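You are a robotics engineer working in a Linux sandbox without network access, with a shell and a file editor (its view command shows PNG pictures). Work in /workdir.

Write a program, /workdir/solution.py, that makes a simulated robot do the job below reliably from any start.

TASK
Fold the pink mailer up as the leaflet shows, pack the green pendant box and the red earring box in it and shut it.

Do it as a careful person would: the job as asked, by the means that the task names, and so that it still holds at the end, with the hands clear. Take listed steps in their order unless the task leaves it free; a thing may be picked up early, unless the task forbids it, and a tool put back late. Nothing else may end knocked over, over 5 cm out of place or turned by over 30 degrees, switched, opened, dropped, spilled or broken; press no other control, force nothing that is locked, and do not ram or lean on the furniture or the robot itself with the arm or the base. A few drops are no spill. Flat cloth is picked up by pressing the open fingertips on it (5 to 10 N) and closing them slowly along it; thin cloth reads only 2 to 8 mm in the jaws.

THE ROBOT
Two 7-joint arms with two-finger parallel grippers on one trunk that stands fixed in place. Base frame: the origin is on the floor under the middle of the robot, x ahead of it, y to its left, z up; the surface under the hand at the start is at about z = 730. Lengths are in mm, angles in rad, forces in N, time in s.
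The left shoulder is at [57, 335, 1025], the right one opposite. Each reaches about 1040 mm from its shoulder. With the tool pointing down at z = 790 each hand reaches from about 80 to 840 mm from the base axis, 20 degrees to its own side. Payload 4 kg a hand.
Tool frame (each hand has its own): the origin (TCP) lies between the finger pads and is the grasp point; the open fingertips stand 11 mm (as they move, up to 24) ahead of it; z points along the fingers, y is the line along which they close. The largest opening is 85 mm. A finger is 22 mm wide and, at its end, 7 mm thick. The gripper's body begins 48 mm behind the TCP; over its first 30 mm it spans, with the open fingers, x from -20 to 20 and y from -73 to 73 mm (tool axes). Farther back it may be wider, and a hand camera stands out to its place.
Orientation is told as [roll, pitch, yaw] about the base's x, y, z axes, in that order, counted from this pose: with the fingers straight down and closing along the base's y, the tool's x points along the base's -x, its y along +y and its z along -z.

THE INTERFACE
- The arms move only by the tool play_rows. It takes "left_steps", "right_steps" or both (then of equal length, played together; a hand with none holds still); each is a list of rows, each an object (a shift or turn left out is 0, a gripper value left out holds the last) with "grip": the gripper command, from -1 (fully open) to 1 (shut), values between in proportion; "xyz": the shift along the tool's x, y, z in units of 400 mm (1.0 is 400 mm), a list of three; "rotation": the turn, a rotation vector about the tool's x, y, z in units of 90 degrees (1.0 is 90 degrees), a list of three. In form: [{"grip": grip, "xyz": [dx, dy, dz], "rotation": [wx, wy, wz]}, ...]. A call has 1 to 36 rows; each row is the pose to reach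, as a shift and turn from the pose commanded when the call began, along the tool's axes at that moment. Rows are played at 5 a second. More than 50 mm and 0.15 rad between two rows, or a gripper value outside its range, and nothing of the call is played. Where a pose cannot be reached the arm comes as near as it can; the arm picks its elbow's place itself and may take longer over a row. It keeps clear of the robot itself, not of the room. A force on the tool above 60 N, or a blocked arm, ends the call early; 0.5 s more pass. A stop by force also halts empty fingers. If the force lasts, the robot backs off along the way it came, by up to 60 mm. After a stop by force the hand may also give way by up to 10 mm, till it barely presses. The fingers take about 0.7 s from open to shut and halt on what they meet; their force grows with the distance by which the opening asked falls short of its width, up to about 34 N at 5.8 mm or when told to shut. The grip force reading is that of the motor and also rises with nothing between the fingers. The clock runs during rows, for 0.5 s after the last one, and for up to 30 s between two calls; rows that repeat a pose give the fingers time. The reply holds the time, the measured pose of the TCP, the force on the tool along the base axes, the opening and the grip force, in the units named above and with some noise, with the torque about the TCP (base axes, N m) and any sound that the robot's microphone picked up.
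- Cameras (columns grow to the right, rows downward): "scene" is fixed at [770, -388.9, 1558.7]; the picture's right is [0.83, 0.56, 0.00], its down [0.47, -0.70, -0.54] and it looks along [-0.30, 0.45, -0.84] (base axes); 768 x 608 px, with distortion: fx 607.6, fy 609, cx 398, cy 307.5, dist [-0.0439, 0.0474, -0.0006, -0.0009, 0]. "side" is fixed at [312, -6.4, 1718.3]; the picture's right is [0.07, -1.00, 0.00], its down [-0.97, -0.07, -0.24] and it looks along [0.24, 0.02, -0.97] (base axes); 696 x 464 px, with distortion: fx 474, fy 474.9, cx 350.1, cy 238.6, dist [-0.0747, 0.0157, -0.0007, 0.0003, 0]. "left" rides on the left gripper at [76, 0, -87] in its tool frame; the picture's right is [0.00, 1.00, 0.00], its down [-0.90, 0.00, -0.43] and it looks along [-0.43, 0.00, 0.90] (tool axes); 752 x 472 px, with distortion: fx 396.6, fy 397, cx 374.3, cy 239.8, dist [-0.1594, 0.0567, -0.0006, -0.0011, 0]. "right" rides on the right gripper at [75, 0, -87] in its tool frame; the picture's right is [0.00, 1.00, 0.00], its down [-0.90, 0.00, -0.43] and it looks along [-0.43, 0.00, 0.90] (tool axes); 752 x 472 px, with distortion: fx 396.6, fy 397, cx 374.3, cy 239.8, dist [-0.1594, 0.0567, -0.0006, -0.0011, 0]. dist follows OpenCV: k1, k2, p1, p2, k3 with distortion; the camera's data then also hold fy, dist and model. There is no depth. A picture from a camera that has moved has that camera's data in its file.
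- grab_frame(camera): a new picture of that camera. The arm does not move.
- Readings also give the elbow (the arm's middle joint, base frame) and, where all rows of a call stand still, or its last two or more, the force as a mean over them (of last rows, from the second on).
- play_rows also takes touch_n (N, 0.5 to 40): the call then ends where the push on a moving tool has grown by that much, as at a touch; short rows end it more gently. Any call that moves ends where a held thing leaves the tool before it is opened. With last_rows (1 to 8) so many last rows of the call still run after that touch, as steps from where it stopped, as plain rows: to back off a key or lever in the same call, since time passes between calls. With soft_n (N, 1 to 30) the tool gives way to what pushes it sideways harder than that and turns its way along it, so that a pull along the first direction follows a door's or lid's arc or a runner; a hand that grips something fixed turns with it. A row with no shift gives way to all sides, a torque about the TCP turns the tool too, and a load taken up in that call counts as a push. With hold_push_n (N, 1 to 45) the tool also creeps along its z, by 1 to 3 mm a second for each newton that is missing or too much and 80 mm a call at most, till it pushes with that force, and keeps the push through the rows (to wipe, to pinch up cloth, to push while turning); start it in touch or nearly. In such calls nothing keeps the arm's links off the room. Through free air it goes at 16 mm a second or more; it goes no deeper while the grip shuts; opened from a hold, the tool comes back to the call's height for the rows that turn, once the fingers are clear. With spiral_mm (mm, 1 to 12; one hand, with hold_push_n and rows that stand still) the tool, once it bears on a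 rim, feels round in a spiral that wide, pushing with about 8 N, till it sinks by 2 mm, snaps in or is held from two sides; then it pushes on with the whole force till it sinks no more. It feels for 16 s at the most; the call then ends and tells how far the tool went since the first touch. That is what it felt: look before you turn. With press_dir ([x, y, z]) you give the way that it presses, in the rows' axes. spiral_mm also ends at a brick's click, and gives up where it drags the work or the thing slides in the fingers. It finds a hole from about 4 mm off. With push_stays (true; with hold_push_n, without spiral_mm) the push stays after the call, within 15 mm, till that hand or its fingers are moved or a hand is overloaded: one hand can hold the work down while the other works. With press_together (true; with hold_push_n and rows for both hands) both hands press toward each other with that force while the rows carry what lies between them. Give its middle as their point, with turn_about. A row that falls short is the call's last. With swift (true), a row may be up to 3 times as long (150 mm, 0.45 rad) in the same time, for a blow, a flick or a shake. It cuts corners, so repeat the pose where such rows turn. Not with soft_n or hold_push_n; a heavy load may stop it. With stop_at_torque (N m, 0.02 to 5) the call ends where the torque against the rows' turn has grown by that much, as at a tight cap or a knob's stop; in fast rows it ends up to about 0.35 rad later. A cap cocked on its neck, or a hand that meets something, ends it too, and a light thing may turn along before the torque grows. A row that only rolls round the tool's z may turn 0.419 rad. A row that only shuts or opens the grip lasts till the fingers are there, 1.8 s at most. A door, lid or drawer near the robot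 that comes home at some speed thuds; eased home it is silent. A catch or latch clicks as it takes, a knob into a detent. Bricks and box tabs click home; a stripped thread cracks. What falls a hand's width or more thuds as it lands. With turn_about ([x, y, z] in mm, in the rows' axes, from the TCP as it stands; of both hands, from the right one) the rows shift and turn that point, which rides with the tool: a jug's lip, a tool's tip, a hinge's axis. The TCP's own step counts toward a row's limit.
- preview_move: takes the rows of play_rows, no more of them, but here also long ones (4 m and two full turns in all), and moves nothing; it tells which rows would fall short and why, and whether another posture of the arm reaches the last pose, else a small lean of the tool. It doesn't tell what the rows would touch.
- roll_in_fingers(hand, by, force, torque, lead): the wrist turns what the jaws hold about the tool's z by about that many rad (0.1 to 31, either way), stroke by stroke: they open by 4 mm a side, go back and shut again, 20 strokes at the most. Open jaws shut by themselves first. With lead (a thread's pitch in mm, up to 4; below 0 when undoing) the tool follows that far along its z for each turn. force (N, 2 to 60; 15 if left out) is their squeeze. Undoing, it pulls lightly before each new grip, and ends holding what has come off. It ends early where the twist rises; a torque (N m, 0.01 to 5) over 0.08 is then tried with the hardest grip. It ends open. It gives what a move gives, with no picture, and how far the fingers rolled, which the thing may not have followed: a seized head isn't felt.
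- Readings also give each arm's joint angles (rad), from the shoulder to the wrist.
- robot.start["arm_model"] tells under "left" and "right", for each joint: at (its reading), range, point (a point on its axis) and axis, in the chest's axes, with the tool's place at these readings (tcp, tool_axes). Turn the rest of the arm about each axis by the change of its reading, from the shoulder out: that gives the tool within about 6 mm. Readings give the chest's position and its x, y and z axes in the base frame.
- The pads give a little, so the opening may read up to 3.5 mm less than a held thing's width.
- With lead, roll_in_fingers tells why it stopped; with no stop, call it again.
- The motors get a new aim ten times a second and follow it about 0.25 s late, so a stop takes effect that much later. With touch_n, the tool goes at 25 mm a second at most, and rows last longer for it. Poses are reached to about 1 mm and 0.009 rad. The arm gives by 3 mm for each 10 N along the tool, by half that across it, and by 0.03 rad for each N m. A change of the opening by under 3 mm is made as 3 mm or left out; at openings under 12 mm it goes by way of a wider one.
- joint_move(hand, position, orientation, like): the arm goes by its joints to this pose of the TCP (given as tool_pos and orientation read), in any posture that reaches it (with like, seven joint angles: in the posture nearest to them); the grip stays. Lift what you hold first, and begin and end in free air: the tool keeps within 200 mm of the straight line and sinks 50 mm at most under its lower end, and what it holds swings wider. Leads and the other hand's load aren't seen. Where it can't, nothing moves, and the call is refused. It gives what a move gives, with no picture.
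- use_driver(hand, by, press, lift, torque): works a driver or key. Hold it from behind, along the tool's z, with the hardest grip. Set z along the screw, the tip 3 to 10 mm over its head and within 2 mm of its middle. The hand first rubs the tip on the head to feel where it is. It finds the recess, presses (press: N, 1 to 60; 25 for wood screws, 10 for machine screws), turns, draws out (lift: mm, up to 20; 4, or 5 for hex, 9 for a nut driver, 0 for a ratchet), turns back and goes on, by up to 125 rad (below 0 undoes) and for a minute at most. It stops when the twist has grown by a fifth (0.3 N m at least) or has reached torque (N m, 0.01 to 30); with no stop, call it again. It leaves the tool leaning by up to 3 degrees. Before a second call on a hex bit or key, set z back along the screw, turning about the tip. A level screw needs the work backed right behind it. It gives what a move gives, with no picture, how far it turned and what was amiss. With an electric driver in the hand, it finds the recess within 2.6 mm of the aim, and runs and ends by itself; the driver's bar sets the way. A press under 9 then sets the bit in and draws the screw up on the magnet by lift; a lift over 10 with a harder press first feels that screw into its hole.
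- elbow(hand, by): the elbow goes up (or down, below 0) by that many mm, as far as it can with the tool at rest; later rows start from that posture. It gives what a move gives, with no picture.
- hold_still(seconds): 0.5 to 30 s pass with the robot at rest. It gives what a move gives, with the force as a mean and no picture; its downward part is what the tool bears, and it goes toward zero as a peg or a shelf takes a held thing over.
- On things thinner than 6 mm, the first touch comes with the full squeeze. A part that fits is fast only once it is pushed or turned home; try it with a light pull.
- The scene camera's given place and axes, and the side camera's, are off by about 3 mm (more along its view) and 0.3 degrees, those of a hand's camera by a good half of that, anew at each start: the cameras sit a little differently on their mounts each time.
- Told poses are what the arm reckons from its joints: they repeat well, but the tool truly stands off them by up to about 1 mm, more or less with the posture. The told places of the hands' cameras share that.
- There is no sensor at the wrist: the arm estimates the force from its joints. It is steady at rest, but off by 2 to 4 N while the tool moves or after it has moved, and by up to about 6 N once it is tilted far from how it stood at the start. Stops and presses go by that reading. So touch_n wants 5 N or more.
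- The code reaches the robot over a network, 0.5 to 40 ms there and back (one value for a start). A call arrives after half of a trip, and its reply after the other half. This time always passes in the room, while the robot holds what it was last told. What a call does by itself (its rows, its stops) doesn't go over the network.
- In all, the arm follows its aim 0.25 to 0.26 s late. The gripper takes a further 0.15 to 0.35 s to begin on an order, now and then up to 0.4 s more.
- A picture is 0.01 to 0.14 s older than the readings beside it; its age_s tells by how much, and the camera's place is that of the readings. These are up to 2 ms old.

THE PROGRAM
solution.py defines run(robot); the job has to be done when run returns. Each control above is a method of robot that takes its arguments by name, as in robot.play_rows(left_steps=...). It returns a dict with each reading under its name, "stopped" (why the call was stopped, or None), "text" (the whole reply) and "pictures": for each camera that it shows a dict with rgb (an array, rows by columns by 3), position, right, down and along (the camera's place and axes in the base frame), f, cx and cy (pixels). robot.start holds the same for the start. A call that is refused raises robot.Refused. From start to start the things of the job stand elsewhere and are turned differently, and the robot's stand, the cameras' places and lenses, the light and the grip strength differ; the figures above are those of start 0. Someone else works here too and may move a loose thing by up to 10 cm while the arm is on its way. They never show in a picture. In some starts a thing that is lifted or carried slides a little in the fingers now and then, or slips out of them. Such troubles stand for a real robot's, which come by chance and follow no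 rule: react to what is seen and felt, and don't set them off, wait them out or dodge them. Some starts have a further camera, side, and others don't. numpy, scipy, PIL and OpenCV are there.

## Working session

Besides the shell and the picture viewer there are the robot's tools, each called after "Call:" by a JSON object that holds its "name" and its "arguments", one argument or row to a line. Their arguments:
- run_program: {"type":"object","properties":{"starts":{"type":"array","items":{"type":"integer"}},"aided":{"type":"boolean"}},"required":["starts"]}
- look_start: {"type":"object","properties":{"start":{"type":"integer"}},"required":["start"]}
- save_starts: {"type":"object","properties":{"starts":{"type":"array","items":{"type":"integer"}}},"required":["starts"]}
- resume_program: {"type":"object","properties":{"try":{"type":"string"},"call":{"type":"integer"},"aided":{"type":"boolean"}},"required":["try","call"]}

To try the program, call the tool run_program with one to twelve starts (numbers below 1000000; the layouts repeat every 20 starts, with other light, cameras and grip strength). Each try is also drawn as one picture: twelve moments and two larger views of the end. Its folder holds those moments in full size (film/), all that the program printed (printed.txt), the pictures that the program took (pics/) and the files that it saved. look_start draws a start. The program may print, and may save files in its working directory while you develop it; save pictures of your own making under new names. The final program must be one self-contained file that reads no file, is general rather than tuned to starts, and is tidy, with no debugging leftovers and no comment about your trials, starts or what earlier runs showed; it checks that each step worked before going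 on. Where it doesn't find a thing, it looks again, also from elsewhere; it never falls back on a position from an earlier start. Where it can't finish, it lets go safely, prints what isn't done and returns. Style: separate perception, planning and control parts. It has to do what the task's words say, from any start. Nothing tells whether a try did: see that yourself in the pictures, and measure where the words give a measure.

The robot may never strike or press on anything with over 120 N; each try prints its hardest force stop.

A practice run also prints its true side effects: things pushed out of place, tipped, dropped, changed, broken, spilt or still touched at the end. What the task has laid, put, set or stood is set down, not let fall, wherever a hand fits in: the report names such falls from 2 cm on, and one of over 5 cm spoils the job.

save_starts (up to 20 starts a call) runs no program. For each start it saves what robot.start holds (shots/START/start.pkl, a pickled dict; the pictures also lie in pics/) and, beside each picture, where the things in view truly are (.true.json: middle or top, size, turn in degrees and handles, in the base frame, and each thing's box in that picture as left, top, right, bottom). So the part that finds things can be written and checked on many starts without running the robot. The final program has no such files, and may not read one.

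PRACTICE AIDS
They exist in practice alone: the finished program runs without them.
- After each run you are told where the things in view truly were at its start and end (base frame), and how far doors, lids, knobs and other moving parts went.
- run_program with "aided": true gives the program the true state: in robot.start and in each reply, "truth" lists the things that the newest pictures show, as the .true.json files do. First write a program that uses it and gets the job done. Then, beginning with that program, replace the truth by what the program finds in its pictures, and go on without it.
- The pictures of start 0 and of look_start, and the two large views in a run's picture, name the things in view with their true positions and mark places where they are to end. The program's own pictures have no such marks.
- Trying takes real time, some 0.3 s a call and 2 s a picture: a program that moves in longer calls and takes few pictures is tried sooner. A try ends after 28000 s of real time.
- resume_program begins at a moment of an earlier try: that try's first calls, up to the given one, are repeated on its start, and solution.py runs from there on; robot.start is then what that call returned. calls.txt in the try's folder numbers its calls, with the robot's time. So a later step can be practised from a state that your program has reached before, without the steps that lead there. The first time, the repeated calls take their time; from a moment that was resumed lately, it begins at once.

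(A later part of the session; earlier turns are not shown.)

Call:
{"name": "run_program", "arguments": {
  "starts": [56,48,61,63,64,66,70,71,73,79,62,72],
  "aided": true
}}

```text
start 56: the program ran to its end; ended at 707 s after 348 calls; force stops 0; side effects: none; picture: runs/055_start56/film.png
truly, at the start (base frame, mm): pink mailer middle [543.0, 122.0, 731.0], turned -102.0 degrees; green pendant box middle [734.0, -193.0, 740.0], turned -95.0 degrees; pink mailer inside top [547.0, 121.0, 733.0], turned -102.0 degrees; red earring box middle [609.0, -150.0, 741.0], turned -97.0 degrees; pink mailer left front ear middle [481.0, 241.0, 731.0], turned to -0.0 degrees (shut 90.0, open 0.0); pink mailer front wall middle [459.0, 140.0, 731.0], turned to 0.0 degrees (shut 90.0, open 0.0); pink mailer left outer wall middle [567.0, 236.0, 731.0], turned to -0.0 degrees (shut 90.0, open 0.0); pink mailer left wall top middle [574.0, 271.0, 731.0], turned to 0.0 degrees (shut 90.0, open 0.0); folded teal t-shirt middle [565.0, -302.0, 760.0], turned -89.0 degrees; pink mailer left inner wall middle [581.0, 305.0, 731.0], turned to 0.0 degrees (shut 90.0, open 0.0); pink mailer left back ear middle [648.0, 207.0, 731.0], turned to 0.0 degrees (shut 90.0, open 0.0); pink mailer back wall middle [628.0, 105.0, 731.0], turned to -0.0 degrees (shut 90.0, open 0.0); folded teal t-shirt middle [573.0, -298.0, 740.0], turned -91.0 degrees; pink mailer right front ear middle [439.0, 38.0, 731.0], turned to -0.0 degrees (shut 90.0, open 0.0); pink mailer right outer wall middle [520.0, 9.0, 731.0], turned to -0.0 degrees (shut 90.0, open 0.0); pink mailer right back ear middle [606.0, 3.0, 731.0], turned to 0.0 degrees (shut 90.0, open 0.0)
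truly, at the end (base frame, mm): pink mailer middle [426.0, 63.0, 731.0], turned -91.0 degrees; green pendant box middle [431.0, 100.0, 743.0], turned -92.0 degrees; pink mailer inside top [430.0, 63.0, 733.0], turned -91.0 degrees; red earring box middle [430.0, 27.0, 744.0], turned -1.0 degrees; pink mailer right wall top middle [425.0, -17.0, 796.0], turned to 93.0 degrees (shut 90.0, open 0.0); pink mailer left wall top middle [428.0, 143.0, 796.0], turned to 92.7 degrees (shut 90.0, open 0.0); pink mailer right outer wall middle [425.0, -21.0, 764.0], turned to 89.6 degrees (shut 90.0, open 0.0); pink mailer right inner wall middle [425.0, -14.0, 764.0], turned to 86.4 degrees (shut 90.0, open 0.0); pink mailer right front ear middle [394.0, -17.0, 763.0], turned to 89.5 degrees (shut 90.0, open 0.0); pink mailer right lid wing middle [426.0, -7.0, 770.0], turned to 95.0 degrees (shut 90.0, open 0.0); pink mailer right back ear middle [454.0, -18.0, 762.0], turned to 89.5 degrees (shut 90.0, open 0.0); pink mailer left front ear middle [397.0, 143.0, 763.0], turned to 89.5 degrees (shut 90.0, open 0.0); pink mailer left outer wall middle [428.0, 146.0, 764.0], turned to 89.6 degrees (shut 90.0, open 0.0); pink mailer left inner wall middle [428.0, 139.0, 764.0], turned to 86.6 degrees (shut 90.0, open 0.0); pink mailer left lid wing middle [429.0, 134.0, 770.0], turned to 92.1 degrees (shut 90.0, open 0.0); pink mailer left back ear middle [457.0, 142.0, 762.0], turned to 89.5 degrees (shut 90.0, open 0.0)
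truly, parts that move: pink mailer left front ear turns from 90 (shut) to 0 (open) degrees: -0 at the start, -40.3 to 158.3 on the way, 89.5 at the end; pink mailer front wall turns from 90 (shut) to 0 (open) degrees: 0 at the start, 0 to 151.8 on the way, 89.2 at the end; pink mailer left outer wall turns from 90 (shut) to 0 (open) degrees: -0 at the start, -0.4 to 90.4 on the way, 89.6 at the end; pink mailer left wall top turns from 90 (shut) to 0 (open) degrees: 0 at the start, -5 to 95.6 on the way, 92.7 at the end; pink mailer left inner wall turns from 90 (shut) to 0 (open) degrees: 0 at the start, 0 to 110.5 on the way, 86.6 at the end; pink mailer left back ear turns from 90 (shut) to 0 (open) degrees: 0 at the start, -25.6 to 145.7 on the way, 89.5 at the end; pink mailer back wall turns from 90 (shut) to 0 (open) degrees: -0 at the start, -0 to 147.3 on the way, 91.2 at the end; pink mailer right front ear turns from 90 (shut) to 0 (open) degrees: -0 at the start, -40.3 to 155.5 on the way, 89.5 at the end
Done #346 t706
back=91 flap=88 front=89 LBE=90 LFE=90 LI=87 LO=90 LS=93 LW=92 lid=91 RBE=90 RFE=90 RI=86 RO=90 RS=93 RW=95 -63,426,-1

start 48: the program ran to its end; ended at 695 s after 343 calls; force stops 0; side effects: none; picture: runs/055_start48/film.png
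truly, at the start (base frame, mm): pink mailer middle [495.0, 283.0, 731.0], turned -97.0 degrees; green pendant box middle [681.0, -1.0, 740.0], turned -87.0 degrees; pink mailer inside top [499.0, 283.0, 733.0], turned -97.0 degrees; red earring box middle [580.0, 16.0, 741.0], turned -99.0 degrees; yellow duster middle [420.0, -438.0, 742.0], its own corners [[521.0, -392.0, 739.0], [493.0, -459.0, 737.0], [336.0, -507.0, 731.0], [322.0, -371.0, 731.0]], 40% lying open; pink flannel middle [659.0, -423.0, 749.0], its own corners [[652.0, -442.0, 731.0], [690.0, -513.0, 731.0], [714.0, -470.0, 749.0], [582.0, -363.0, 731.0]], 23% lying open; pink mailer left outer wall middle [509.0, 398.0, 731.0], turned to -0.0 degrees (shut 90.0, open 0.0); pink mailer left wall top middle [513.0, 434.0, 731.0], turned to 0.0 degrees (shut 90.0, open 0.0); pink mailer left inner wall middle [517.0, 469.0, 731.0], turned to 0.0 degrees (shut 90.0, open 0.0); pink mailer left back ear middle [592.0, 376.0, 731.0], turned to 0.0 degrees (shut 90.0, open 0.0); pink mailer left front ear middle [423.0, 396.0, 731.0], turned to -0.0 degrees (shut 90.0, open 0.0); pink mailer front wall middle [409.0, 294.0, 731.0], turned to 0.0 degrees (shut 90.0, open 0.0); pink mailer back wall middle [581.0, 273.0, 731.0], turned to -0.0 degrees (shut 90.0, open 0.0); pink mailer left lid wing middle [676.0, 358.0, 731.0], turned to 0.0 degrees (shut 90.0, open 0.0); purple t-shirt middle [446.0, 635.0, 754.0], its own corners (two of the hem, then the upper outer ends) [[402.0, 657.0, 735.0], [434.0, 653.0, 736.0], [384.0, 666.0, 737.0], [477.0, 581.0, 735.0]], the middle of its top edge [454.0, 704.0, 736.0], 28% lying open; pink mailer lid middle [665.0, 262.0, 731.0], turned to -0.0 degrees (shut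 90.0, open 0.0)
truly, at the end (base frame, mm): pink mailer middle [410.0, 209.0, 731.0], turned -91.0 degrees; green pendant box middle [412.0, 245.0, 743.0], turned -91.0 degrees; pink mailer inside top [414.0, 209.0, 733.0], turned -91.0 degrees; red earring box middle [411.0, 172.0, 744.0], turned -90.0 degrees; pink mailer right wall top middle [409.0, 129.0, 796.0], turned to 92.8 degrees (shut 90.0, open 0.0); pink mailer right outer wall middle [409.0, 125.0, 764.0], turned to 89.6 degrees (shut 90.0, open 0.0); pink mailer left wall top middle [411.0, 289.0, 796.0], turned to 92.4 degrees (shut 90.0, open 0.0); pink mailer right lid wing middle [410.0, 137.0, 770.0], turned to 89.1 degrees (shut 90.0, open 0.0); pink mailer right inner wall middle [409.0, 133.0, 764.0], turned to 86.5 degrees (shut 90.0, open 0.0); pink mailer right front ear middle [378.0, 129.0, 763.0], turned to 89.5 degrees (shut 90.0, open 0.0); pink mailer right back ear middle [438.0, 129.0, 762.0], turned to 89.5 degrees (shut 90.0, open 0.0); pink mailer left front ear middle [380.0, 289.0, 763.0], turned to 89.5 degrees (shut 90.0, open 0.0); pink mailer left outer wall middle [411.0, 293.0, 764.0], turned to 89.6 degrees (shut 90.0, open 0.0); pink mailer left inner wall middle [410.0, 285.0, 764.0], turned to 87.0 degrees (shut 90.0, open 0.0); pink mailer left lid wing middle [412.0, 280.0, 770.0], turned to 93.4 degrees (shut 90.0, open 0.0); pink mailer left back ear middle [440.0, 289.0, 762.0], turned to 89.5 degrees (shut 90.0, open 0.0)
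truly, parts that move: pink mailer left outer wall turns from 90 (shut) to 0 (open) degrees: -0 at the start, -0 to 90.4 on the way, 89.6 at the end; pink mailer left wall top turns from 90 (shut) to 0 (open) degrees: 0 at the start, -5.2 to 96.8 on the way, 92.4 at the end; pink mailer left inner wall turns from 90 (shut) to 0 (open) degrees: 0 at the start, 0 to 108.3 on the way, 87 at the end; pink mailer left back ear turns from 90 (shut) to 0 (open) degrees: 0 at the start, -27.8 to 150 on the way, 89.5 at the end; pink mailer left front ear turns from 90 (shut) to 0 (open) degrees: -0 at the start, -36.7 to 158.5 on the way, 89.5 at the end; pink mailer front wall turns from 90 (shut) to 0 (open) degrees: 0 at the start, 0 to 150.9 on the way, 89.2 at the end; pink mailer back wall turns from 90 (shut) to 0 (open) degrees: -0 at the start, -0 to 148.4 on the way, 91.2 at the end; pink mailer left lid wing turns from 90 (shut) to 0 (open) degrees: 0 at the start, 0 to 160.2 on the way, 93.4 at the end
Done #341 t694
back=91 flap=88 front=89 LBE=90 LFE=90 LI=87 LO=90 LS=92 LW=93 lid=91 RBE=90 RFE=90 RI=86 RO=90 RS=93 RW=89 -209,410,-1

start 61: the program ran to its end; ended at 693 s after 350 calls; force stops 0; side effects: none; picture: runs/055_start61/film.png
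truly, at the start (base frame, mm): pink mailer middle [406.0, 69.0, 731.0], turned -117.0 degrees; green pendant box middle [649.0, -181.0, 740.0], turned -78.0 degrees; pink mailer inside top [410.0, 67.0, 733.0], turned -117.0 degrees; red earring box middle [519.0, -159.0, 741.0], turned -90.0 degrees; folded teal t-shirt middle [465.0, -302.0, 760.0], turned -89.0 degrees; folded teal t-shirt middle [473.0, -298.0, 740.0], turned -91.0 degrees; pink mailer right lid wing middle [515.0, -95.0, 731.0], turned to 0.0 degrees (shut 90.0, open 0.0); pink mailer right back ear middle [434.0, -62.0, 731.0], turned to 0.0 degrees (shut 90.0, open 0.0); pink mailer left outer wall middle [460.0, 172.0, 731.0], turned to -0.0 degrees (shut 90.0, open 0.0); pink mailer left wall top middle [476.0, 204.0, 731.0], turned to 0.0 degrees (shut 90.0, open 0.0); pink mailer left back ear middle [530.0, 122.0, 731.0], turned to 0.0 degrees (shut 90.0, open 0.0); pink mailer left front ear middle [378.0, 200.0, 731.0], turned to -0.0 degrees (shut 90.0, open 0.0); pink mailer back wall middle [483.0, 29.0, 731.0], turned to -0.0 degrees (shut 90.0, open 0.0); pink mailer right inner wall middle [321.0, -97.0, 731.0], turned to 0.0 degrees (shut 90.0, open 0.0); pink mailer front wall middle [330.0, 109.0, 731.0], turned to 0.0 degrees (shut 90.0, open 0.0); pink mailer left inner wall middle [492.0, 235.0, 731.0], turned to 0.0 degrees (shut 90.0, open 0.0)
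truly, at the end (base frame, mm): pink mailer middle [406.0, 75.0, 731.0], turned -91.0 degrees; green pendant box middle [410.0, 112.0, 743.0], turned -91.0 degrees; pink mailer inside top [410.0, 75.0, 733.0], turned -91.0 degrees; red earring box middle [407.0, 40.0, 744.0], turned -2.0 degrees; pink mailer right wall top middle [405.0, -5.0, 796.0], turned to 92.8 degrees (shut 90.0, open 0.0); pink mailer right outer wall middle [404.0, -8.0, 764.0], turned to 89.6 degrees (shut 90.0, open 0.0); pink mailer left wall top middle [408.0, 156.0, 796.0], turned to 92.7 degrees (shut 90.0, open 0.0); pink mailer right inner wall middle [405.0, -1.0, 764.0], turned to 86.5 degrees (shut 90.0, open 0.0); pink mailer right lid wing middle [406.0, 5.0, 770.0], turned to 92.8 degrees (shut 90.0, open 0.0); pink mailer right front ear middle [374.0, -4.0, 763.0], turned to 89.5 degrees (shut 90.0, open 0.0); pink mailer right back ear middle [434.0, -5.0, 762.0], turned to 89.5 degrees (shut 90.0, open 0.0); pink mailer left front ear middle [378.0, 156.0, 763.0], turned to 89.5 degrees (shut 90.0, open 0.0); pink mailer left outer wall middle [408.0, 159.0, 764.0], turned to 89.6 degrees (shut 90.0, open 0.0); pink mailer left inner wall middle [408.0, 152.0, 764.0], turned to 86.6 degrees (shut 90.0, open 0.0); pink mailer left lid wing middle [409.0, 146.0, 770.0], turned to 92.3 degrees (shut 90.0, open 0.0); pink mailer left back ear middle [438.0, 155.0, 762.0], turned to 89.5 degrees (shut 90.0, open 0.0)
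truly, parts that move: pink mailer right lid wing turns from 90 (shut) to 0 (open) degrees: 0 at the start, -0.5 to 159.4 on the way, 92.8 at the end; pink mailer right back ear turns from 90 (shut) to 0 (open) degrees: 0 at the start, -27.4 to 153.2 on the way, 89.5 at the end; pink mailer left outer wall turns from 90 (shut) to 0 (open) degrees: -0 at the start, -0.2 to 90.4 on the way, 89.6 at the end; pink mailer left wall top turns from 90 (shut) to 0 (open) degrees: 0 at the start, -5.9 to 95.3 on the way, 92.7 at the end; pink mailer left back ear turns from 90 (shut) to 0 (open) degrees: 0 at the start, -27.4 to 146.3 on the way, 89.5 at the end; pink mailer left front ear turns from 90 (shut) to 0 (open) degrees: -0 at the start, -37.4 to 155.6 on the way, 89.5 at the end; pink mailer back wall turns from 90 (shut) to 0 (open) degrees: -0 at the start, -0 to 147.9 on the way, 91.1 at the end; pink mailer right inner wall turns from 90 (shut) to 0 (open) degrees: 0 at the start, 0 to 109.7 on the way, 86.5 at the end
Done #348 t693
back=91 flap=88 front=89 LBE=90 LFE=90 LI=87 LO=90 LS=93 LW=92 lid=91 RBE=90 RFE=90 RI=86 RO=90 RS=93 RW=93 -75,406,-1

start 63: the program ran to its end; ended at 712 s after 359 calls; force stops 0; side effects: none; picture: runs/055_start63/film.png
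truly, at the start (base frame, mm): pink mailer middle [339.0, 102.0, 731.0], turned -75.0 degrees; green pendant box middle [572.0, -133.0, 740.0], turned -82.0 degrees; pink mailer inside top [342.0, 103.0, 733.0], turned -75.0 degrees; red earring box middle [485.0, -147.0, 741.0], turned -80.0 degrees; folded teal t-shirt middle [415.0, -301.0, 760.0], turned -89.0 degrees; pink mailer right inner wall middle [387.0, -79.0, 731.0], turned to 0.0 degrees (shut 90.0, open 0.0); folded teal t-shirt middle [423.0, -298.0, 740.0], turned -91.0 degrees; pink mailer left lid wing middle [479.0, 239.0, 731.0], turned to 0.0 degrees (shut 90.0, open 0.0); pink mailer right wall top middle [378.0, -45.0, 731.0], turned to 0.0 degrees (shut 90.0, open 0.0); pink mailer lid middle [504.0, 146.0, 731.0], turned to -0.0 degrees (shut 90.0, open 0.0); pink mailer right back ear middle [448.0, 23.0, 731.0], turned to 0.0 degrees (shut 90.0, open 0.0); pink mailer tuck flap middle [582.0, 167.0, 731.0], turned to -0.0 degrees (shut 90.0, open 0.0); pink mailer left back ear middle [394.0, 224.0, 731.0], turned to 0.0 degrees (shut 90.0, open 0.0); pink mailer back wall middle [422.0, 124.0, 731.0], turned to -0.0 degrees (shut 90.0, open 0.0); pink mailer right lid wing middle [529.0, 54.0, 731.0], turned to 0.0 degrees (shut 90.0, open 0.0); pink mailer right outer wall middle [369.0, -10.0, 731.0], turned to -0.0 degrees (shut 90.0, open 0.0)
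truly, at the end (base frame, mm): pink mailer middle [403.0, 72.0, 731.0], turned -91.0 degrees; green pendant box middle [406.0, 106.0, 743.0], turned -91.0 degrees; pink mailer inside top [407.0, 72.0, 733.0], turned -91.0 degrees; red earring box middle [404.0, 36.0, 744.0], turned -91.0 degrees; pink mailer right wall top middle [403.0, -9.0, 796.0], turned to 92.9 degrees (shut 90.0, open 0.0); pink mailer right outer wall middle [403.0, -12.0, 764.0], turned to 89.6 degrees (shut 90.0, open 0.0); pink mailer left wall top middle [404.0, 152.0, 796.0], turned to 92.7 degrees (shut 90.0, open 0.0); pink mailer right front ear middle [372.0, -8.0, 763.0], turned to 89.5 degrees (shut 90.0, open 0.0); pink mailer right inner wall middle [403.0, -5.0, 764.0], turned to 86.5 degrees (shut 90.0, open 0.0); pink mailer right lid wing middle [404.0, 1.0, 770.0], turned to 92.5 degrees (shut 90.0, open 0.0); pink mailer right back ear middle [432.0, -9.0, 762.0], turned to 89.5 degrees (shut 90.0, open 0.0); pink mailer left front ear middle [374.0, 152.0, 763.0], turned to 89.5 degrees (shut 90.0, open 0.0); pink mailer left outer wall middle [404.0, 155.0, 764.0], turned to 89.6 degrees (shut 90.0, open 0.0); pink mailer left inner wall middle [404.0, 148.0, 764.0], turned to 86.7 degrees (shut 90.0, open 0.0); pink mailer left lid wing middle [405.0, 143.0, 770.0], turned to 91.7 degrees (shut 90.0, open 0.0); pink mailer left back ear middle [434.0, 151.0, 762.0], turned to 89.5 degrees (shut 90.0, open 0.0)
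truly, parts that move: pink mailer right inner wall turns from 90 (shut) to 0 (open) degrees: 0 at the start, 0 to 109.6 on the way, 86.5 at the end; pink mailer left lid wing turns from 90 (shut) to 0 (open) degrees: 0 at the start, 0 to 157.2 on the way, 91.7 at the end; pink mailer right wall top turns from 90 (shut) to 0 (open) degrees: 0 at the start, -5.1 to 100 on the way, 92.9 at the end; pink mailer lid turns from 90 (shut) to 0 (open) degrees: -0 at the start, -4.9 to 91.4 on the way, 91.3 at the end; pink mailer right back ear turns from 90 (shut) to 0 (open) degrees: 0 at the start, -27.8 to 151.7 on the way, 89.5 at the end; pink mailer tuck flap turns from 90 (shut) to 0 (open) degrees: -0 at the start, -0 to 126.4 on the way, 88.3 at the end; pink mailer left back ear turns from 90 (shut) to 0 (open) degrees: 0 at the start, -27.8 to 144.7 on the way, 89.5 at the end; pink mailer back wall turns from 90 (shut) to 0 (open) degrees: -0 at the start, -0 to 148.3 on the way, 91.2 at the end
Done #357 t712
back=91 flap=88 front=89 LBE=90 LFE=90 LI=87 LO=90 LS=93 LW=92 lid=91 RBE=90 RFE=90 RI=86 RO=90 RS=93 RW=92 -72,403,-1

start 64: the program ran to its end; ended at 724 s after 361 calls; force stops 0; side effects: none; picture: runs/055_start64/film.png
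truly, at the start (base frame, mm): pink mailer middle [383.0, 232.0, 731.0], turned -106.0 degrees; green pendant box middle [606.0, 4.0, 740.0], turned -99.0 degrees; pink mailer inside top [387.0, 231.0, 733.0], turned -106.0 degrees; red earring box middle [485.0, -1.0, 741.0], turned -95.0 degrees; yellow duster middle [370.0, -438.0, 742.0], its own corners [[471.0, -392.0, 739.0], [443.0, -459.0, 737.0], [286.0, -507.0, 731.0], [272.0, -371.0, 731.0]], 40% lying open; pink flannel middle [609.0, -423.0, 749.0], its own corners [[602.0, -442.0, 731.0], [640.0, -512.0, 731.0], [664.0, -470.0, 749.0], [532.0, -362.0, 731.0]], 23% lying open; pink mailer left inner wall middle [434.0, 412.0, 731.0], turned to 0.0 degrees (shut 90.0, open 0.0); pink mailer left wall top middle [424.0, 378.0, 731.0], turned to 0.0 degrees (shut 90.0, open 0.0); pink mailer left back ear middle [493.0, 309.0, 731.0], turned to 0.0 degrees (shut 90.0, open 0.0); pink mailer left outer wall middle [415.0, 344.0, 731.0], turned to -0.0 degrees (shut 90.0, open 0.0); pink mailer left lid wing middle [574.0, 278.0, 731.0], turned to 0.0 degrees (shut 90.0, open 0.0); pink mailer left front ear middle [330.0, 355.0, 731.0], turned to -0.0 degrees (shut 90.0, open 0.0); pink mailer back wall middle [467.0, 208.0, 731.0], turned to -0.0 degrees (shut 90.0, open 0.0); pink mailer lid middle [548.0, 186.0, 731.0], turned to -0.0 degrees (shut 90.0, open 0.0); pink mailer front wall middle [300.0, 255.0, 731.0], turned to 0.0 degrees (shut 90.0, open 0.0); purple t-shirt middle [396.0, 635.0, 754.0], its own corners (two of the hem, then the upper outer ends) [[352.0, 657.0, 735.0], [384.0, 653.0, 736.0], [334.0, 666.0, 737.0], [426.0, 582.0, 735.0]], the middle of its top edge [403.0, 704.0, 736.0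], 28% lying open
truly, at the end (base frame, mm): pink mailer middle [408.0, 211.0, 731.0], turned -91.0 degrees; green pendant box middle [410.0, 247.0, 743.0], turned -90.0 degrees; pink mailer inside top [412.0, 211.0, 733.0], turned -91.0 degrees; red earring box middle [410.0, 175.0, 744.0], turned 0.0 degrees; pink mailer right wall top middle [407.0, 130.0, 797.0], turned to 89.7 degrees (shut 90.0, open 0.0); pink mailer right outer wall middle [407.0, 127.0, 764.0], turned to 89.6 degrees (shut 90.0, open 0.0); pink mailer left wall top middle [410.0, 291.0, 796.0], turned to 92.7 degrees (shut 90.0, open 0.0); pink mailer right front ear middle [377.0, 131.0, 763.0], turned to 89.5 degrees (shut 90.0, open 0.0); pink mailer right inner wall middle [407.0, 134.0, 765.0], turned to 89.7 degrees (shut 90.0, open 0.0); pink mailer right lid wing middle [409.0, 140.0, 770.0], turned to 93.1 degrees (shut 90.0, open 0.0); pink mailer right back ear middle [437.0, 130.0, 762.0], turned to 89.5 degrees (shut 90.0, open 0.0); pink mailer left front ear middle [379.0, 291.0, 763.0], turned to 89.5 degrees (shut 90.0, open 0.0); pink mailer left outer wall middle [410.0, 294.0, 764.0], turned to 89.6 degrees (shut 90.0, open 0.0); pink mailer left inner wall middle [410.0, 287.0, 764.0], turned to 86.6 degrees (shut 90.0, open 0.0); pink mailer left lid wing middle [411.0, 282.0, 770.0], turned to 91.7 degrees (shut 90.0, open 0.0); pink mailer left back ear middle [439.0, 290.0, 762.0], turned to 89.5 degrees (shut 90.0, open 0.0)
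truly, parts that move: pink mailer left inner wall turns from 90 (shut) to 0 (open) degrees: 0 at the start, 0 to 109.5 on the way, 86.6 at the end; pink mailer left wall top turns from 90 (shut) to 0 (open) degrees: 0 at the start, -5.1 to 94.3 on the way, 92.7 at the end; pink mailer left back ear turns from 90 (shut) to 0 (open) degrees: 0 at the start, -26 to 146 on the way, 89.5 at the end; pink mailer left outer wall turns from 90 (shut) to 0 (open) degrees: -0 at the start, -0 to 90.4 on the way, 89.6 at the end; pink mailer left lid wing turns from 90 (shut) to 0 (open) degrees: 0 at the start, 0 to 157.6 on the way, 91.7 at the end; pink mailer left front ear turns from 90 (shut) to 0 (open) degrees: -0 at the start, -42.7 to 158.9 on the way, 89.5 at the end; pink mailer back wall turns from 90 (shut) to 0 (open) degrees: -0 at the start, -0 to 147.4 on the way, 91.1 at the end; pink mailer lid turns from 90 (shut) to 0 (open) degrees: -0 at the start, -4.8 to 91.4 on the way, 91.4 at the end
Done #359 t723
back=91 flap=88 front=89 LBE=90 LFE=90 LI=87 LO=90 LS=93 LW=92 lid=91 RBE=90 RFE=90 RI=90 RO=90 RS=90 RW=93 -211,408,-1

start 66: the program ran to its end; ended at 794 s after 406 calls; force stops 0; side effects: order pendant was dropped, not set down; green pendant box was let fall 8 cm into its place; picture: runs/055_start66/film.png
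truly, at the start (base frame, mm): pink mailer middle [354.0, -13.0, 731.0], turned -100.0 degrees; green pendant box middle [598.0, -216.0, 740.0], turned -80.0 degrees; pink mailer inside top [358.0, -14.0, 733.0], turned -100.0 degrees; red earring box middle [469.0, -209.0, 741.0], turned -90.0 degrees; pink mailer left lid wing middle [540.0, 51.0, 731.0], turned to 0.0 degrees (shut 90.0, open 0.0); pink mailer left back ear middle [456.0, 74.0, 731.0], turned to 0.0 degrees (shut 90.0, open 0.0); pink mailer lid middle [523.0, -43.0, 731.0], turned to -0.0 degrees (shut 90.0, open 0.0); pink mailer back wall middle [439.0, -28.0, 731.0], turned to -0.0 degrees (shut 90.0, open 0.0); mailer leaflet middle [767.0, -15.0, 863.0], turned -88.0 degrees; pink mailer tuck flap middle [602.0, -58.0, 731.0], turned to -0.0 degrees (shut 90.0, open 0.0); pink mailer left outer wall middle [374.0, 101.0, 731.0], turned to -0.0 degrees (shut 90.0, open 0.0); pink mailer left wall top middle [381.0, 136.0, 731.0], turned to 0.0 degrees (shut 90.0, open 0.0); pink mailer left inner wall middle [387.0, 171.0, 731.0], turned to 0.0 degrees (shut 90.0, open 0.0); folded teal t-shirt middle [415.0, -351.0, 760.0], turned -89.0 degrees; folded teal t-shirt middle [423.0, -348.0, 740.0], turned -91.0 degrees; pink mailer right lid wing middle [506.0, -138.0, 731.0], turned to 0.0 degrees (shut 90.0, open 0.0)
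truly, at the end (base frame, mm): pink mailer middle [403.0, 30.0, 731.0], turned -92.0 degrees; green pendant box middle [401.0, 73.0, 743.0], turned -92.0 degrees; pink mailer inside top [407.0, 30.0, 733.0], turned -92.0 degrees; red earring box middle [405.0, -5.0, 744.0], turned -2.0 degrees; pink mailer right wall top middle [401.0, -50.0, 796.0], turned to 93.0 degrees (shut 90.0, open 0.0); pink mailer left wall top middle [406.0, 111.0, 796.0], turned to 92.8 degrees (shut 90.0, open 0.0); pink mailer right outer wall middle [401.0, -53.0, 764.0], turned to 89.6 degrees (shut 90.0, open 0.0); pink mailer right inner wall middle [401.0, -46.0, 764.0], turned to 86.4 degrees (shut 90.0, open 0.0); pink mailer right back ear middle [430.0, -51.0, 762.0], turned to 89.5 degrees (shut 90.0, open 0.0); pink mailer right lid wing middle [402.0, -40.0, 770.0], turned to 93.8 degrees (shut 90.0, open 0.0); pink mailer right front ear middle [370.0, -49.0, 763.0], turned to 89.5 degrees (shut 90.0, open 0.0); pink mailer left front ear middle [376.0, 112.0, 763.0], turned to 89.5 degrees (shut 90.0, open 0.0); pink mailer left outer wall middle [406.0, 114.0, 764.0], turned to 89.6 degrees (shut 90.0, open 0.0); pink mailer left inner wall middle [406.0, 107.0, 764.0], turned to 86.5 degrees (shut 90.0, open 0.0); pink mailer left lid wing middle [407.0, 101.0, 770.0], turned to 93.5 degrees (shut 90.0, open 0.0); pink mailer left back ear middle [436.0, 110.0, 762.0], turned to 89.5 degrees (shut 90.0, open 0.0)
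truly, parts that move: pink mailer left lid wing turns from 90 (shut) to 0 (open) degrees: 0 at the start, 0 to 161 on the way, 93.5 at the end; pink mailer left back ear turns from 90 (shut) to 0 (open) degrees: 0 at the start, -25.3 to 153.7 on the way, 89.5 at the end; pink mailer lid turns from 90 (shut) to 0 (open) degrees: -0 at the start, -5 to 91.4 on the way, 91.3 at the end; pink mailer back wall turns from 90 (shut) to 0 (open) degrees: -0 at the start, -0 to 147.2 on the way, 91.2 at the end; pink mailer tuck flap turns from 90 (shut) to 0 (open) degrees: -0 at the start, -0 to 132 on the way, 88.3 at the end; pink mailer left outer wall turns from 90 (shut) to 0 (open) degrees: -0 at the start, -0.3 to 90.4 on the way, 89.6 at the end; pink mailer left wall top turns from 90 (shut) to 0 (open) degrees: 0 at the start, -3.2 to 96.8 on the way, 92.8 at the end; pink mailer left inner wall turns from 90 (shut) to 0 (open) degrees: 0 at the start, -0.1 to 110.3 on the way, 86.5 at the end
forced drop -10
While packing the green pendant box: dropped on purpose.
Done #404 t794
back=91 flap=88 front=89 LBE=90 LFE=90 LI=86 LO=90 LS=93 LW=94 lid=91 RBE=90 RFE=90 RI=86 RO=90 RS=93 RW=94 -30,403,-2

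start 70: the program ran to its end; ended at 725 s after 368 calls; force stops 0; side effects: none; picture: runs/055_start70/film.png
truly, at the start (base frame, mm): pink mailer middle [558.0, 20.0, 731.0], turned -47.0 degrees; green pendant box middle [735.0, -231.0, 740.0], turned -74.0 degrees; pink mailer inside top [561.0, 23.0, 733.0], turned -47.0 degrees; red earring box middle [597.0, -199.0, 741.0], turned -96.0 degrees; folded teal t-shirt middle [565.0, -352.0, 760.0], turned -89.0 degrees; folded teal t-shirt middle [573.0, -348.0, 740.0], turned -91.0 degrees; pink mailer right front ear middle [567.0, -113.0, 731.0], turned to -0.0 degrees (shut 90.0, open 0.0); pink mailer left inner wall middle [430.0, 157.0, 731.0], turned to 0.0 degrees (shut 90.0, open 0.0); pink mailer left wall top middle [454.0, 131.0, 731.0], turned to 0.0 degrees (shut 90.0, open 0.0); pink mailer left outer wall middle [478.0, 105.0, 731.0], turned to -0.0 degrees (shut 90.0, open 0.0); pink mailer front wall middle [495.0, -39.0, 731.0], turned to 0.0 degrees (shut 90.0, open 0.0); pink mailer left front ear middle [425.0, 38.0, 731.0], turned to -0.0 degrees (shut 90.0, open 0.0); pink mailer left back ear middle [549.0, 154.0, 731.0], turned to 0.0 degrees (shut 90.0, open 0.0); pink mailer right wall top middle [662.0, -90.0, 731.0], turned to 0.0 degrees (shut 90.0, open 0.0); pink mailer right outer wall middle [638.0, -64.0, 731.0], turned to -0.0 degrees (shut 90.0, open 0.0); pink mailer right inner wall middle [686.0, -116.0, 731.0], turned to 0.0 degrees (shut 90.0, open 0.0)
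truly, at the end (base frame, mm): pink mailer middle [422.0, 38.0, 731.0], turned -91.0 degrees; green pendant box middle [424.0, 75.0, 743.0], turned -92.0 degrees; pink mailer inside top [426.0, 38.0, 733.0], turned -91.0 degrees; red earring box middle [423.0, 1.0, 744.0], turned -2.0 degrees; pink mailer right wall top middle [421.0, -42.0, 796.0], turned to 92.9 degrees (shut 90.0, open 0.0); pink mailer right outer wall middle [421.0, -46.0, 764.0], turned to 89.6 degrees (shut 90.0, open 0.0); pink mailer left wall top middle [424.0, 118.0, 796.0], turned to 92.7 degrees (shut 90.0, open 0.0); pink mailer right lid wing middle [422.0, -34.0, 770.0], turned to 90.4 degrees (shut 90.0, open 0.0); pink mailer right inner wall middle [421.0, -38.0, 764.0], turned to 86.4 degrees (shut 90.0, open 0.0); pink mailer right front ear middle [390.0, -42.0, 763.0], turned to 89.5 degrees (shut 90.0, open 0.0); pink mailer right back ear middle [450.0, -43.0, 762.0], turned to 89.5 degrees (shut 90.0, open 0.0); pink mailer left front ear middle [394.0, 119.0, 763.0], turned to 89.5 degrees (shut 90.0, open 0.0); pink mailer left outer wall middle [424.0, 121.0, 764.0], turned to 89.6 degrees (shut 90.0, open 0.0); pink mailer left inner wall middle [424.0, 114.0, 764.0], turned to 86.6 degrees (shut 90.0, open 0.0); pink mailer left lid wing middle [425.0, 109.0, 770.0], turned to 91.7 degrees (shut 90.0, open 0.0); pink mailer left back ear middle [454.0, 117.0, 762.0], turned to 89.5 degrees (shut 90.0, open 0.0)
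truly, parts that move: pink mailer right front ear turns from 90 (shut) to 0 (open) degrees: -0 at the start, -38.5 to 158.8 on the way, 89.5 at the end; pink mailer left inner wall turns from 90 (shut) to 0 (open) degrees: 0 at the start, 0 to 111.3 on the way, 86.6 at the end; pink mailer left wall top turns from 90 (shut) to 0 (open) degrees: 0 at the start, -5 to 98.4 on the way, 92.7 at the end; pink mailer left outer wall turns from 90 (shut) to 0 (open) degrees: -0 at the start, -0.3 to 90.4 on the way, 89.6 at the end; pink mailer front wall turns from 90 (shut) to 0 (open) degrees: 0 at the start, 0 to 151.4 on the way, 89.2 at the end; pink mailer left front ear turns from 90 (shut) to 0 (open) degrees: -0 at the start, -38.5 to 158.6 on the way, 89.5 at the end; pink mailer left back ear turns from 90 (shut) to 0 (open) degrees: 0 at the start, -27.9 to 141.6 on the way, 89.5 at the end; pink mailer right wall top turns from 90 (shut) to 0 (open) degrees: 0 at the start, -6.3 to 99.1 on the way, 92.9 at the end
Done #366 t725
back=91 flap=88 front=89 LBE=90 LFE=90 LI=87 LO=90 LS=93 LW=92 lid=91 RBE=90 RFE=90 RI=86 RO=90 RS=93 RW=90 -38,422,-1

start 71: the program ran to its end; ended at 773 s after 395 calls; force stops 0; side effects: order pendant was dropped, not set down; green pendant box was let fall 7 cm into its place; picture: runs/055_start71/film.png
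truly, at the start (base frame, mm): pink mailer middle [323.0, 48.0, 731.0], turned -70.0 degrees; green pendant box middle [593.0, -145.0, 740.0], turned -99.0 degrees; pink mailer inside top [327.0, 49.0, 733.0], turned -70.0 degrees; red earring box middle [503.0, -140.0, 741.0], turned -106.0 degrees; folded teal t-shirt middle [415.0, -301.0, 760.0], turned -89.0 degrees; pink mailer left lid wing middle [451.0, 197.0, 731.0], turned to 0.0 degrees (shut 90.0, open 0.0); pink mailer tuck flap middle [560.0, 135.0, 731.0], turned to -0.0 degrees (shut 90.0, open 0.0); folded teal t-shirt middle [423.0, -298.0, 740.0], turned -91.0 degrees; pink mailer lid middle [484.0, 107.0, 731.0], turned to -0.0 degrees (shut 90.0, open 0.0); pink mailer left back ear middle [367.0, 175.0, 731.0], turned to 0.0 degrees (shut 90.0, open 0.0); pink mailer back wall middle [404.0, 78.0, 731.0], turned to -0.0 degrees (shut 90.0, open 0.0); pink mailer right lid wing middle [517.0, 17.0, 731.0], turned to 0.0 degrees (shut 90.0, open 0.0); pink mailer right inner wall middle [388.0, -128.0, 731.0], turned to 0.0 degrees (shut 90.0, open 0.0); mailer leaflet middle [765.0, 49.0, 863.0], turned -89.0 degrees; pink mailer left outer wall middle [283.0, 157.0, 731.0], turned to -0.0 degrees (shut 90.0, open 0.0); pink mailer right wall top middle [375.0, -95.0, 731.0], turned to 0.0 degrees (shut 90.0, open 0.0)
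truly, at the end (base frame, mm): pink mailer middle [404.0, 72.0, 731.0], turned -89.0 degrees; green pendant box middle [400.0, 29.0, 743.0], turned -90.0 degrees; pink mailer inside top [408.0, 72.0, 733.0], turned -89.0 degrees; red earring box middle [402.0, 108.0, 744.0], turned -90.0 degrees; pink mailer right wall top middle [405.0, -8.0, 796.0], turned to 93.2 degrees (shut 90.0, open 0.0); pink mailer left wall top middle [403.0, 152.0, 796.0], turned to 92.7 degrees (shut 90.0, open 0.0); pink mailer right outer wall middle [405.0, -11.0, 764.0], turned to 89.6 degrees (shut 90.0, open 0.0); pink mailer right front ear middle [375.0, -8.0, 763.0], turned to 89.5 degrees (shut 90.0, open 0.0); pink mailer right lid wing middle [407.0, 0.0, 770.0], turned to 90.3 degrees (shut 90.0, open 0.0); pink mailer right inner wall middle [405.0, -4.0, 764.0], turned to 86.2 degrees (shut 90.0, open 0.0); pink mailer right back ear middle [435.0, -7.0, 762.0], turned to 89.5 degrees (shut 90.0, open 0.0); pink mailer left front ear middle [373.0, 152.0, 763.0], turned to 89.5 degrees (shut 90.0, open 0.0); pink mailer left outer wall middle [403.0, 156.0, 764.0], turned to 89.6 degrees (shut 90.0, open 0.0); pink mailer left inner wall middle [403.0, 149.0, 764.0], turned to 86.7 degrees (shut 90.0, open 0.0); pink mailer left lid wing middle [405.0, 143.0, 770.0], turned to 92.2 degrees (shut 90.0, open 0.0); pink mailer left back ear middle [433.0, 153.0, 762.0], turned to 89.5 degrees (shut 90.0, open 0.0)
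truly, parts that move: pink mailer left lid wing turns from 90 (shut) to 0 (open) degrees: 0 at the start, 0 to 158.2 on the way, 92.2 at the end; pink mailer tuck flap turns from 90 (shut) to 0 (open) degrees: -0 at the start, -0 to 126.3 on the way, 88.2 at the end; pink mailer lid turns from 90 (shut) to 0 (open) degrees: -0 at the start, -4.4 to 91.4 on the way, 91.4 at the end; pink mailer left back ear turns from 90 (shut) to 0 (open) degrees: 0 at the start, -27.8 to 149.9 on the way, 89.5 at the end; pink mailer back wall turns from 90 (shut) to 0 (open) degrees: -0 at the start, -0 to 148.4 on the way, 91.1 at the end; pink mailer right lid wing turns from 90 (shut) to 0 (open) degrees: 0 at the start, -0.5 to 155 on the way, 90.3 at the end; pink mailer right inner wall turns from 90 (shut) to 0 (open) degrees: 0 at the start, 0 to 108.8 on the way, 86.2 at the end; pink mailer left outer wall turns from 90 (shut) to 0 (open) degrees: -0 at the start, -0.2 to 90.4 on the way, 89.6 at the end
forced drop 3
While packing the green pendant box: dropped on purpose.
Done #393 t772
back=91 flap=88 front=89 LBE=90 LFE=90 LI=87 LO=90 LS=93 LW=92 lid=91 RBE=90 RFE=90 RI=86 RO=90 RS=93 RW=90 -72,404,1

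start 73: the program ran to its end; ended at 754 s after 400 calls; force stops 0; side effects: none; picture: runs/055_start73/film.png
truly, at the start (base frame, mm): pink mailer middle [385.0, 91.0, 731.0], turned -105.0 degrees; green pendant box middle [627.0, -141.0, 740.0], turned -95.0 degrees; pink mailer inside top [389.0, 90.0, 733.0], turned -105.0 degrees; red earring box middle [492.0, -140.0, 741.0], turned -72.0 degrees; pink mailer left inner wall middle [432.0, 272.0, 731.0], turned to 0.0 degrees (shut 90.0, open 0.0); pink mailer left wall top middle [423.0, 238.0, 731.0], turned to 0.0 degrees (shut 90.0, open 0.0); pink mailer left back ear middle [493.0, 170.0, 731.0], turned to 0.0 degrees (shut 90.0, open 0.0); pink mailer left outer wall middle [414.0, 204.0, 731.0], turned to -0.0 degrees (shut 90.0, open 0.0); folded teal t-shirt middle [465.0, -301.0, 760.0], turned -89.0 degrees; pink mailer left lid wing middle [575.0, 141.0, 731.0], turned to 0.0 degrees (shut 90.0, open 0.0); folded teal t-shirt middle [473.0, -298.0, 740.0], turned -91.0 degrees; pink mailer left front ear middle [329.0, 213.0, 731.0], turned to -0.0 degrees (shut 90.0, open 0.0); pink mailer back wall middle [469.0, 70.0, 731.0], turned to -0.0 degrees (shut 90.0, open 0.0); pink mailer lid middle [551.0, 48.0, 731.0], turned to -0.0 degrees (shut 90.0, open 0.0); pink mailer front wall middle [301.0, 113.0, 731.0], turned to 0.0 degrees (shut 90.0, open 0.0); purple t-shirt middle [396.0, 485.0, 754.0], its own corners (two of the hem, then the upper outer ends) [[352.0, 507.0, 735.0], [384.0, 503.0, 736.0], [334.0, 516.0, 737.0], [427.0, 432.0, 735.0]], the middle of its top edge [403.0, 554.0, 736.0], 28% lying open
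truly, at the end (base frame, mm): pink mailer middle [396.0, 80.0, 731.0], turned -92.0 degrees; green pendant box middle [398.0, 109.0, 743.0], turned 88.0 degrees; pink mailer inside top [400.0, 80.0, 733.0], turned -92.0 degrees; red earring box middle [394.0, 44.0, 744.0], turned -1.0 degrees; pink mailer right wall top middle [393.0, 0.0, 796.0], turned to 92.8 degrees (shut 90.0, open 0.0); pink mailer right outer wall middle [393.0, -3.0, 764.0], turned to 89.6 degrees (shut 90.0, open 0.0); pink mailer left wall top middle [398.0, 161.0, 796.0], turned to 92.7 degrees (shut 90.0, open 0.0); pink mailer right lid wing middle [395.0, 9.0, 770.0], turned to 91.6 degrees (shut 90.0, open 0.0); pink mailer right inner wall middle [393.0, 4.0, 764.0], turned to 86.5 degrees (shut 90.0, open 0.0); pink mailer right back ear middle [422.0, -1.0, 762.0], turned to 89.5 degrees (shut 90.0, open 0.0); pink mailer right front ear middle [362.0, 1.0, 763.0], turned to 89.5 degrees (shut 90.0, open 0.0); pink mailer left front ear middle [368.0, 161.0, 763.0], turned to 89.5 degrees (shut 90.0, open 0.0); pink mailer left outer wall middle [398.0, 164.0, 764.0], turned to 89.6 degrees (shut 90.0, open 0.0); pink mailer left inner wall middle [398.0, 157.0, 764.0], turned to 86.7 degrees (shut 90.0, open 0.0); pink mailer left lid wing middle [399.0, 151.0, 770.0], turned to 93.7 degrees (shut 90.0, open 0.0); pink mailer left back ear middle [428.0, 159.0, 762.0], turned to 89.5 degrees (shut 90.0, open 0.0)
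truly, parts that move: pink mailer left inner wall turns from 90 (shut) to 0 (open) degrees: 0 at the start, 0 to 109.4 on the way, 86.7 at the end; pink mailer left wall top turns from 90 (shut) to 0 (open) degrees: 0 at the start, -5.2 to 99.6 on the way, 92.7 at the end; pink mailer left back ear turns from 90 (shut) to 0 (open) degrees: 0 at the start, -26.6 to 152.9 on the way, 89.5 at the end; pink mailer left outer wall turns from 90 (shut) to 0 (open) degrees: -0 at the start, -0.2 to 90.4 on the way, 89.6 at the end; pink mailer left lid wing turns from 90 (shut) to 0 (open) degrees: 0 at the start, 0 to 160.9 on the way, 93.7 at the end; pink mailer left front ear turns from 90 (shut) to 0 (open) degrees: -0 at the start, -36.9 to 156.3 on the way, 89.5 at the end; pink mailer back wall turns from 90 (shut) to 0 (open) degrees: -0 at the start, -0 to 147.6 on the way, 91.2 at the end; pink mailer lid turns from 90 (shut) to 0 (open) degrees: -0 at the start, -4.3 to 91.4 on the way, 91.3 at the end
forced drop 88
While packing the green pendant box: dropped on purpose.
Done #398 t753
back=91 flap=88 front=89 LBE=90 LFE=90 LI=87 LO=90 LS=93 LW=94 lid=91 RBE=90 RFE=90 RI=86 RO=90 RS=93 RW=92 -80,396,-2

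start 79: the program ran to its end; ended at 793 s after 405 calls; force stops 0; side effects: order pendant was dropped, not set down; green pendant box was let fall 9 cm into its place; picture: runs/055_start79/film.png
truly, at the start (base frame, mm): pink mailer middle [361.0, 263.0, 731.0], turned -111.0 degrees; green pendant box middle [603.0, 28.0, 740.0], turned -83.0 degrees; pink mailer inside top [365.0, 262.0, 733.0], turned -111.0 degrees; red earring box middle [494.0, 23.0, 741.0], turned -90.0 degrees; blue t-shirt middle [588.0, 652.0, 757.0], its own corners (two of the hem, then the upper outer ends) [[636.0, 707.0, 769.0], [638.0, 556.0, 736.0], [492.0, 637.0, 735.0], [619.0, 726.0, 761.0]], the middle of its top edge [633.0, 718.0, 736.0], 25% lying open; pink mailer left inner wall middle [427.0, 438.0, 731.0], turned to 0.0 degrees (shut 90.0, open 0.0); shirt tray middle [490.0, 644.0, 750.0], turned -90.0 degrees; pink mailer left wall top middle [415.0, 405.0, 731.0], turned to 0.0 degrees (shut 90.0, open 0.0); pink mailer left back ear middle [478.0, 330.0, 731.0], turned to 0.0 degrees (shut 90.0, open 0.0); purple t-shirt middle [396.0, 635.0, 754.0], its own corners (two of the hem, then the upper outer ends) [[352.0, 657.0, 735.0], [384.0, 653.0, 736.0], [334.0, 666.0, 737.0], [427.0, 581.0, 735.0]], the middle of its top edge [404.0, 704.0, 736.0], 28% lying open; pink flannel middle [609.0, -423.0, 749.0], its own corners [[602.0, -442.0, 731.0], [640.0, -513.0, 731.0], [664.0, -470.0, 749.0], [532.0, -363.0, 731.0]], 23% lying open; pink mailer left outer wall middle [402.0, 372.0, 731.0], turned to -0.0 degrees (shut 90.0, open 0.0); pink mailer left lid wing middle [556.0, 293.0, 731.0], turned to 0.0 degrees (shut 90.0, open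 0.0); yellow duster middle [370.0, -438.0, 742.0], its own corners [[471.0, -392.0, 739.0], [443.0, -459.0, 737.0], [286.0, -507.0, 731.0], [272.0, -371.0, 731.0]], 40% lying open; pink mailer left front ear middle [318.0, 391.0, 731.0], turned to -0.0 degrees (shut 90.0, open 0.0); mailer leaflet middle [797.0, 242.0, 863.0], turned -96.0 degrees
truly, at the end (base frame, mm): pink mailer middle [430.0, 224.0, 731.0], turned -90.0 degrees; green pendant box middle [429.0, 187.0, 743.0], turned -90.0 degrees; pink mailer inside top [434.0, 224.0, 733.0], turned -90.0 degrees; red earring box middle [432.0, 259.0, 744.0], turned -90.0 degrees; pink mailer right wall top middle [429.0, 144.0, 797.0], turned to 87.5 degrees (shut 90.0, open 0.0); pink mailer right outer wall middle [429.0, 140.0, 764.0], turned to 89.6 degrees (shut 90.0, open 0.0); pink mailer left wall top middle [430.0, 304.0, 796.0], turned to 92.6 degrees (shut 90.0, open 0.0); pink mailer right inner wall middle [429.0, 147.0, 765.0], turned to 91.8 degrees (shut 90.0, open 0.0); pink mailer right front ear middle [399.0, 144.0, 763.0], turned to 89.5 degrees (shut 90.0, open 0.0); pink mailer right lid wing middle [431.0, 154.0, 770.0], turned to 94.2 degrees (shut 90.0, open 0.0); pink mailer right back ear middle [459.0, 144.0, 762.0], turned to 89.5 degrees (shut 90.0, open 0.0); pink mailer left front ear middle [399.0, 304.0, 763.0], turned to 89.5 degrees (shut 90.0, open 0.0); pink mailer left outer wall middle [430.0, 307.0, 764.0], turned to 89.6 degrees (shut 90.0, open 0.0); pink mailer left inner wall middle [430.0, 300.0, 764.0], turned to 86.7 degrees (shut 90.0, open 0.0); pink mailer left lid wing middle [431.0, 295.0, 770.0], turned to 92.0 degrees (shut 90.0, open 0.0); pink mailer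 left back ear middle [459.0, 304.0, 762.0], turned to 89.5 degrees (shut 90.0, open 0.0)
truly, parts that move: pink mailer left inner wall turns from 90 (shut) to 0 (open) degrees: 0 at the start, 0 to 109.4 on the way, 86.7 at the end; pink mailer left wall top turns from 90 (shut) to 0 (open) degrees: 0 at the start, -4.9 to 96.7 on the way, 92.6 at the end; pink mailer left back ear turns from 90 (shut) to 0 (open) degrees: 0 at the start, -27.8 to 149.4 on the way, 89.5 at the end; pink mailer left outer wall turns from 90 (shut) to 0 (open) degrees: -0 at the start, -0 to 90.4 on the way, 89.6 at the end; pink mailer left lid wing turns from 90 (shut) to 0 (open) degrees: 0 at the start, 0 to 157.6 on the way, 92 at the end; pink mailer left front ear turns from 90 (shut) to 0 (open) degrees: -0 at the start, -38.5 to 154.4 on the way, 89.5 at the end; pink mailer right back ear turns from 90 (shut) to 0 (open) degrees: 0 at the start, -27.8 to 154.9 on the way, 89.5 at the end; pink mailer right outer wall turns from 90 (shut) to 0 (open) degrees: -0 at the start, -0.1 to 90.4 on the way, 89.6 at the end
forced drop 38
While packing the green pendant box: dropped on purpose.
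Done #403 t792
back=91 flap=88 front=89 LBE=90 LFE=90 LI=87 LO=90 LS=93 LW=92 lid=91 RBE=90 RFE=90 RI=92 RO=90 RS=88 RW=94 -224,430,0

start 62: the program ran to its end; ended at 798 s after 406 calls; force stops 0; side effects: order pendant was dropped, not set down; green pendant box was let fall 8 cm into its place; picture: runs/055_start62/film.png
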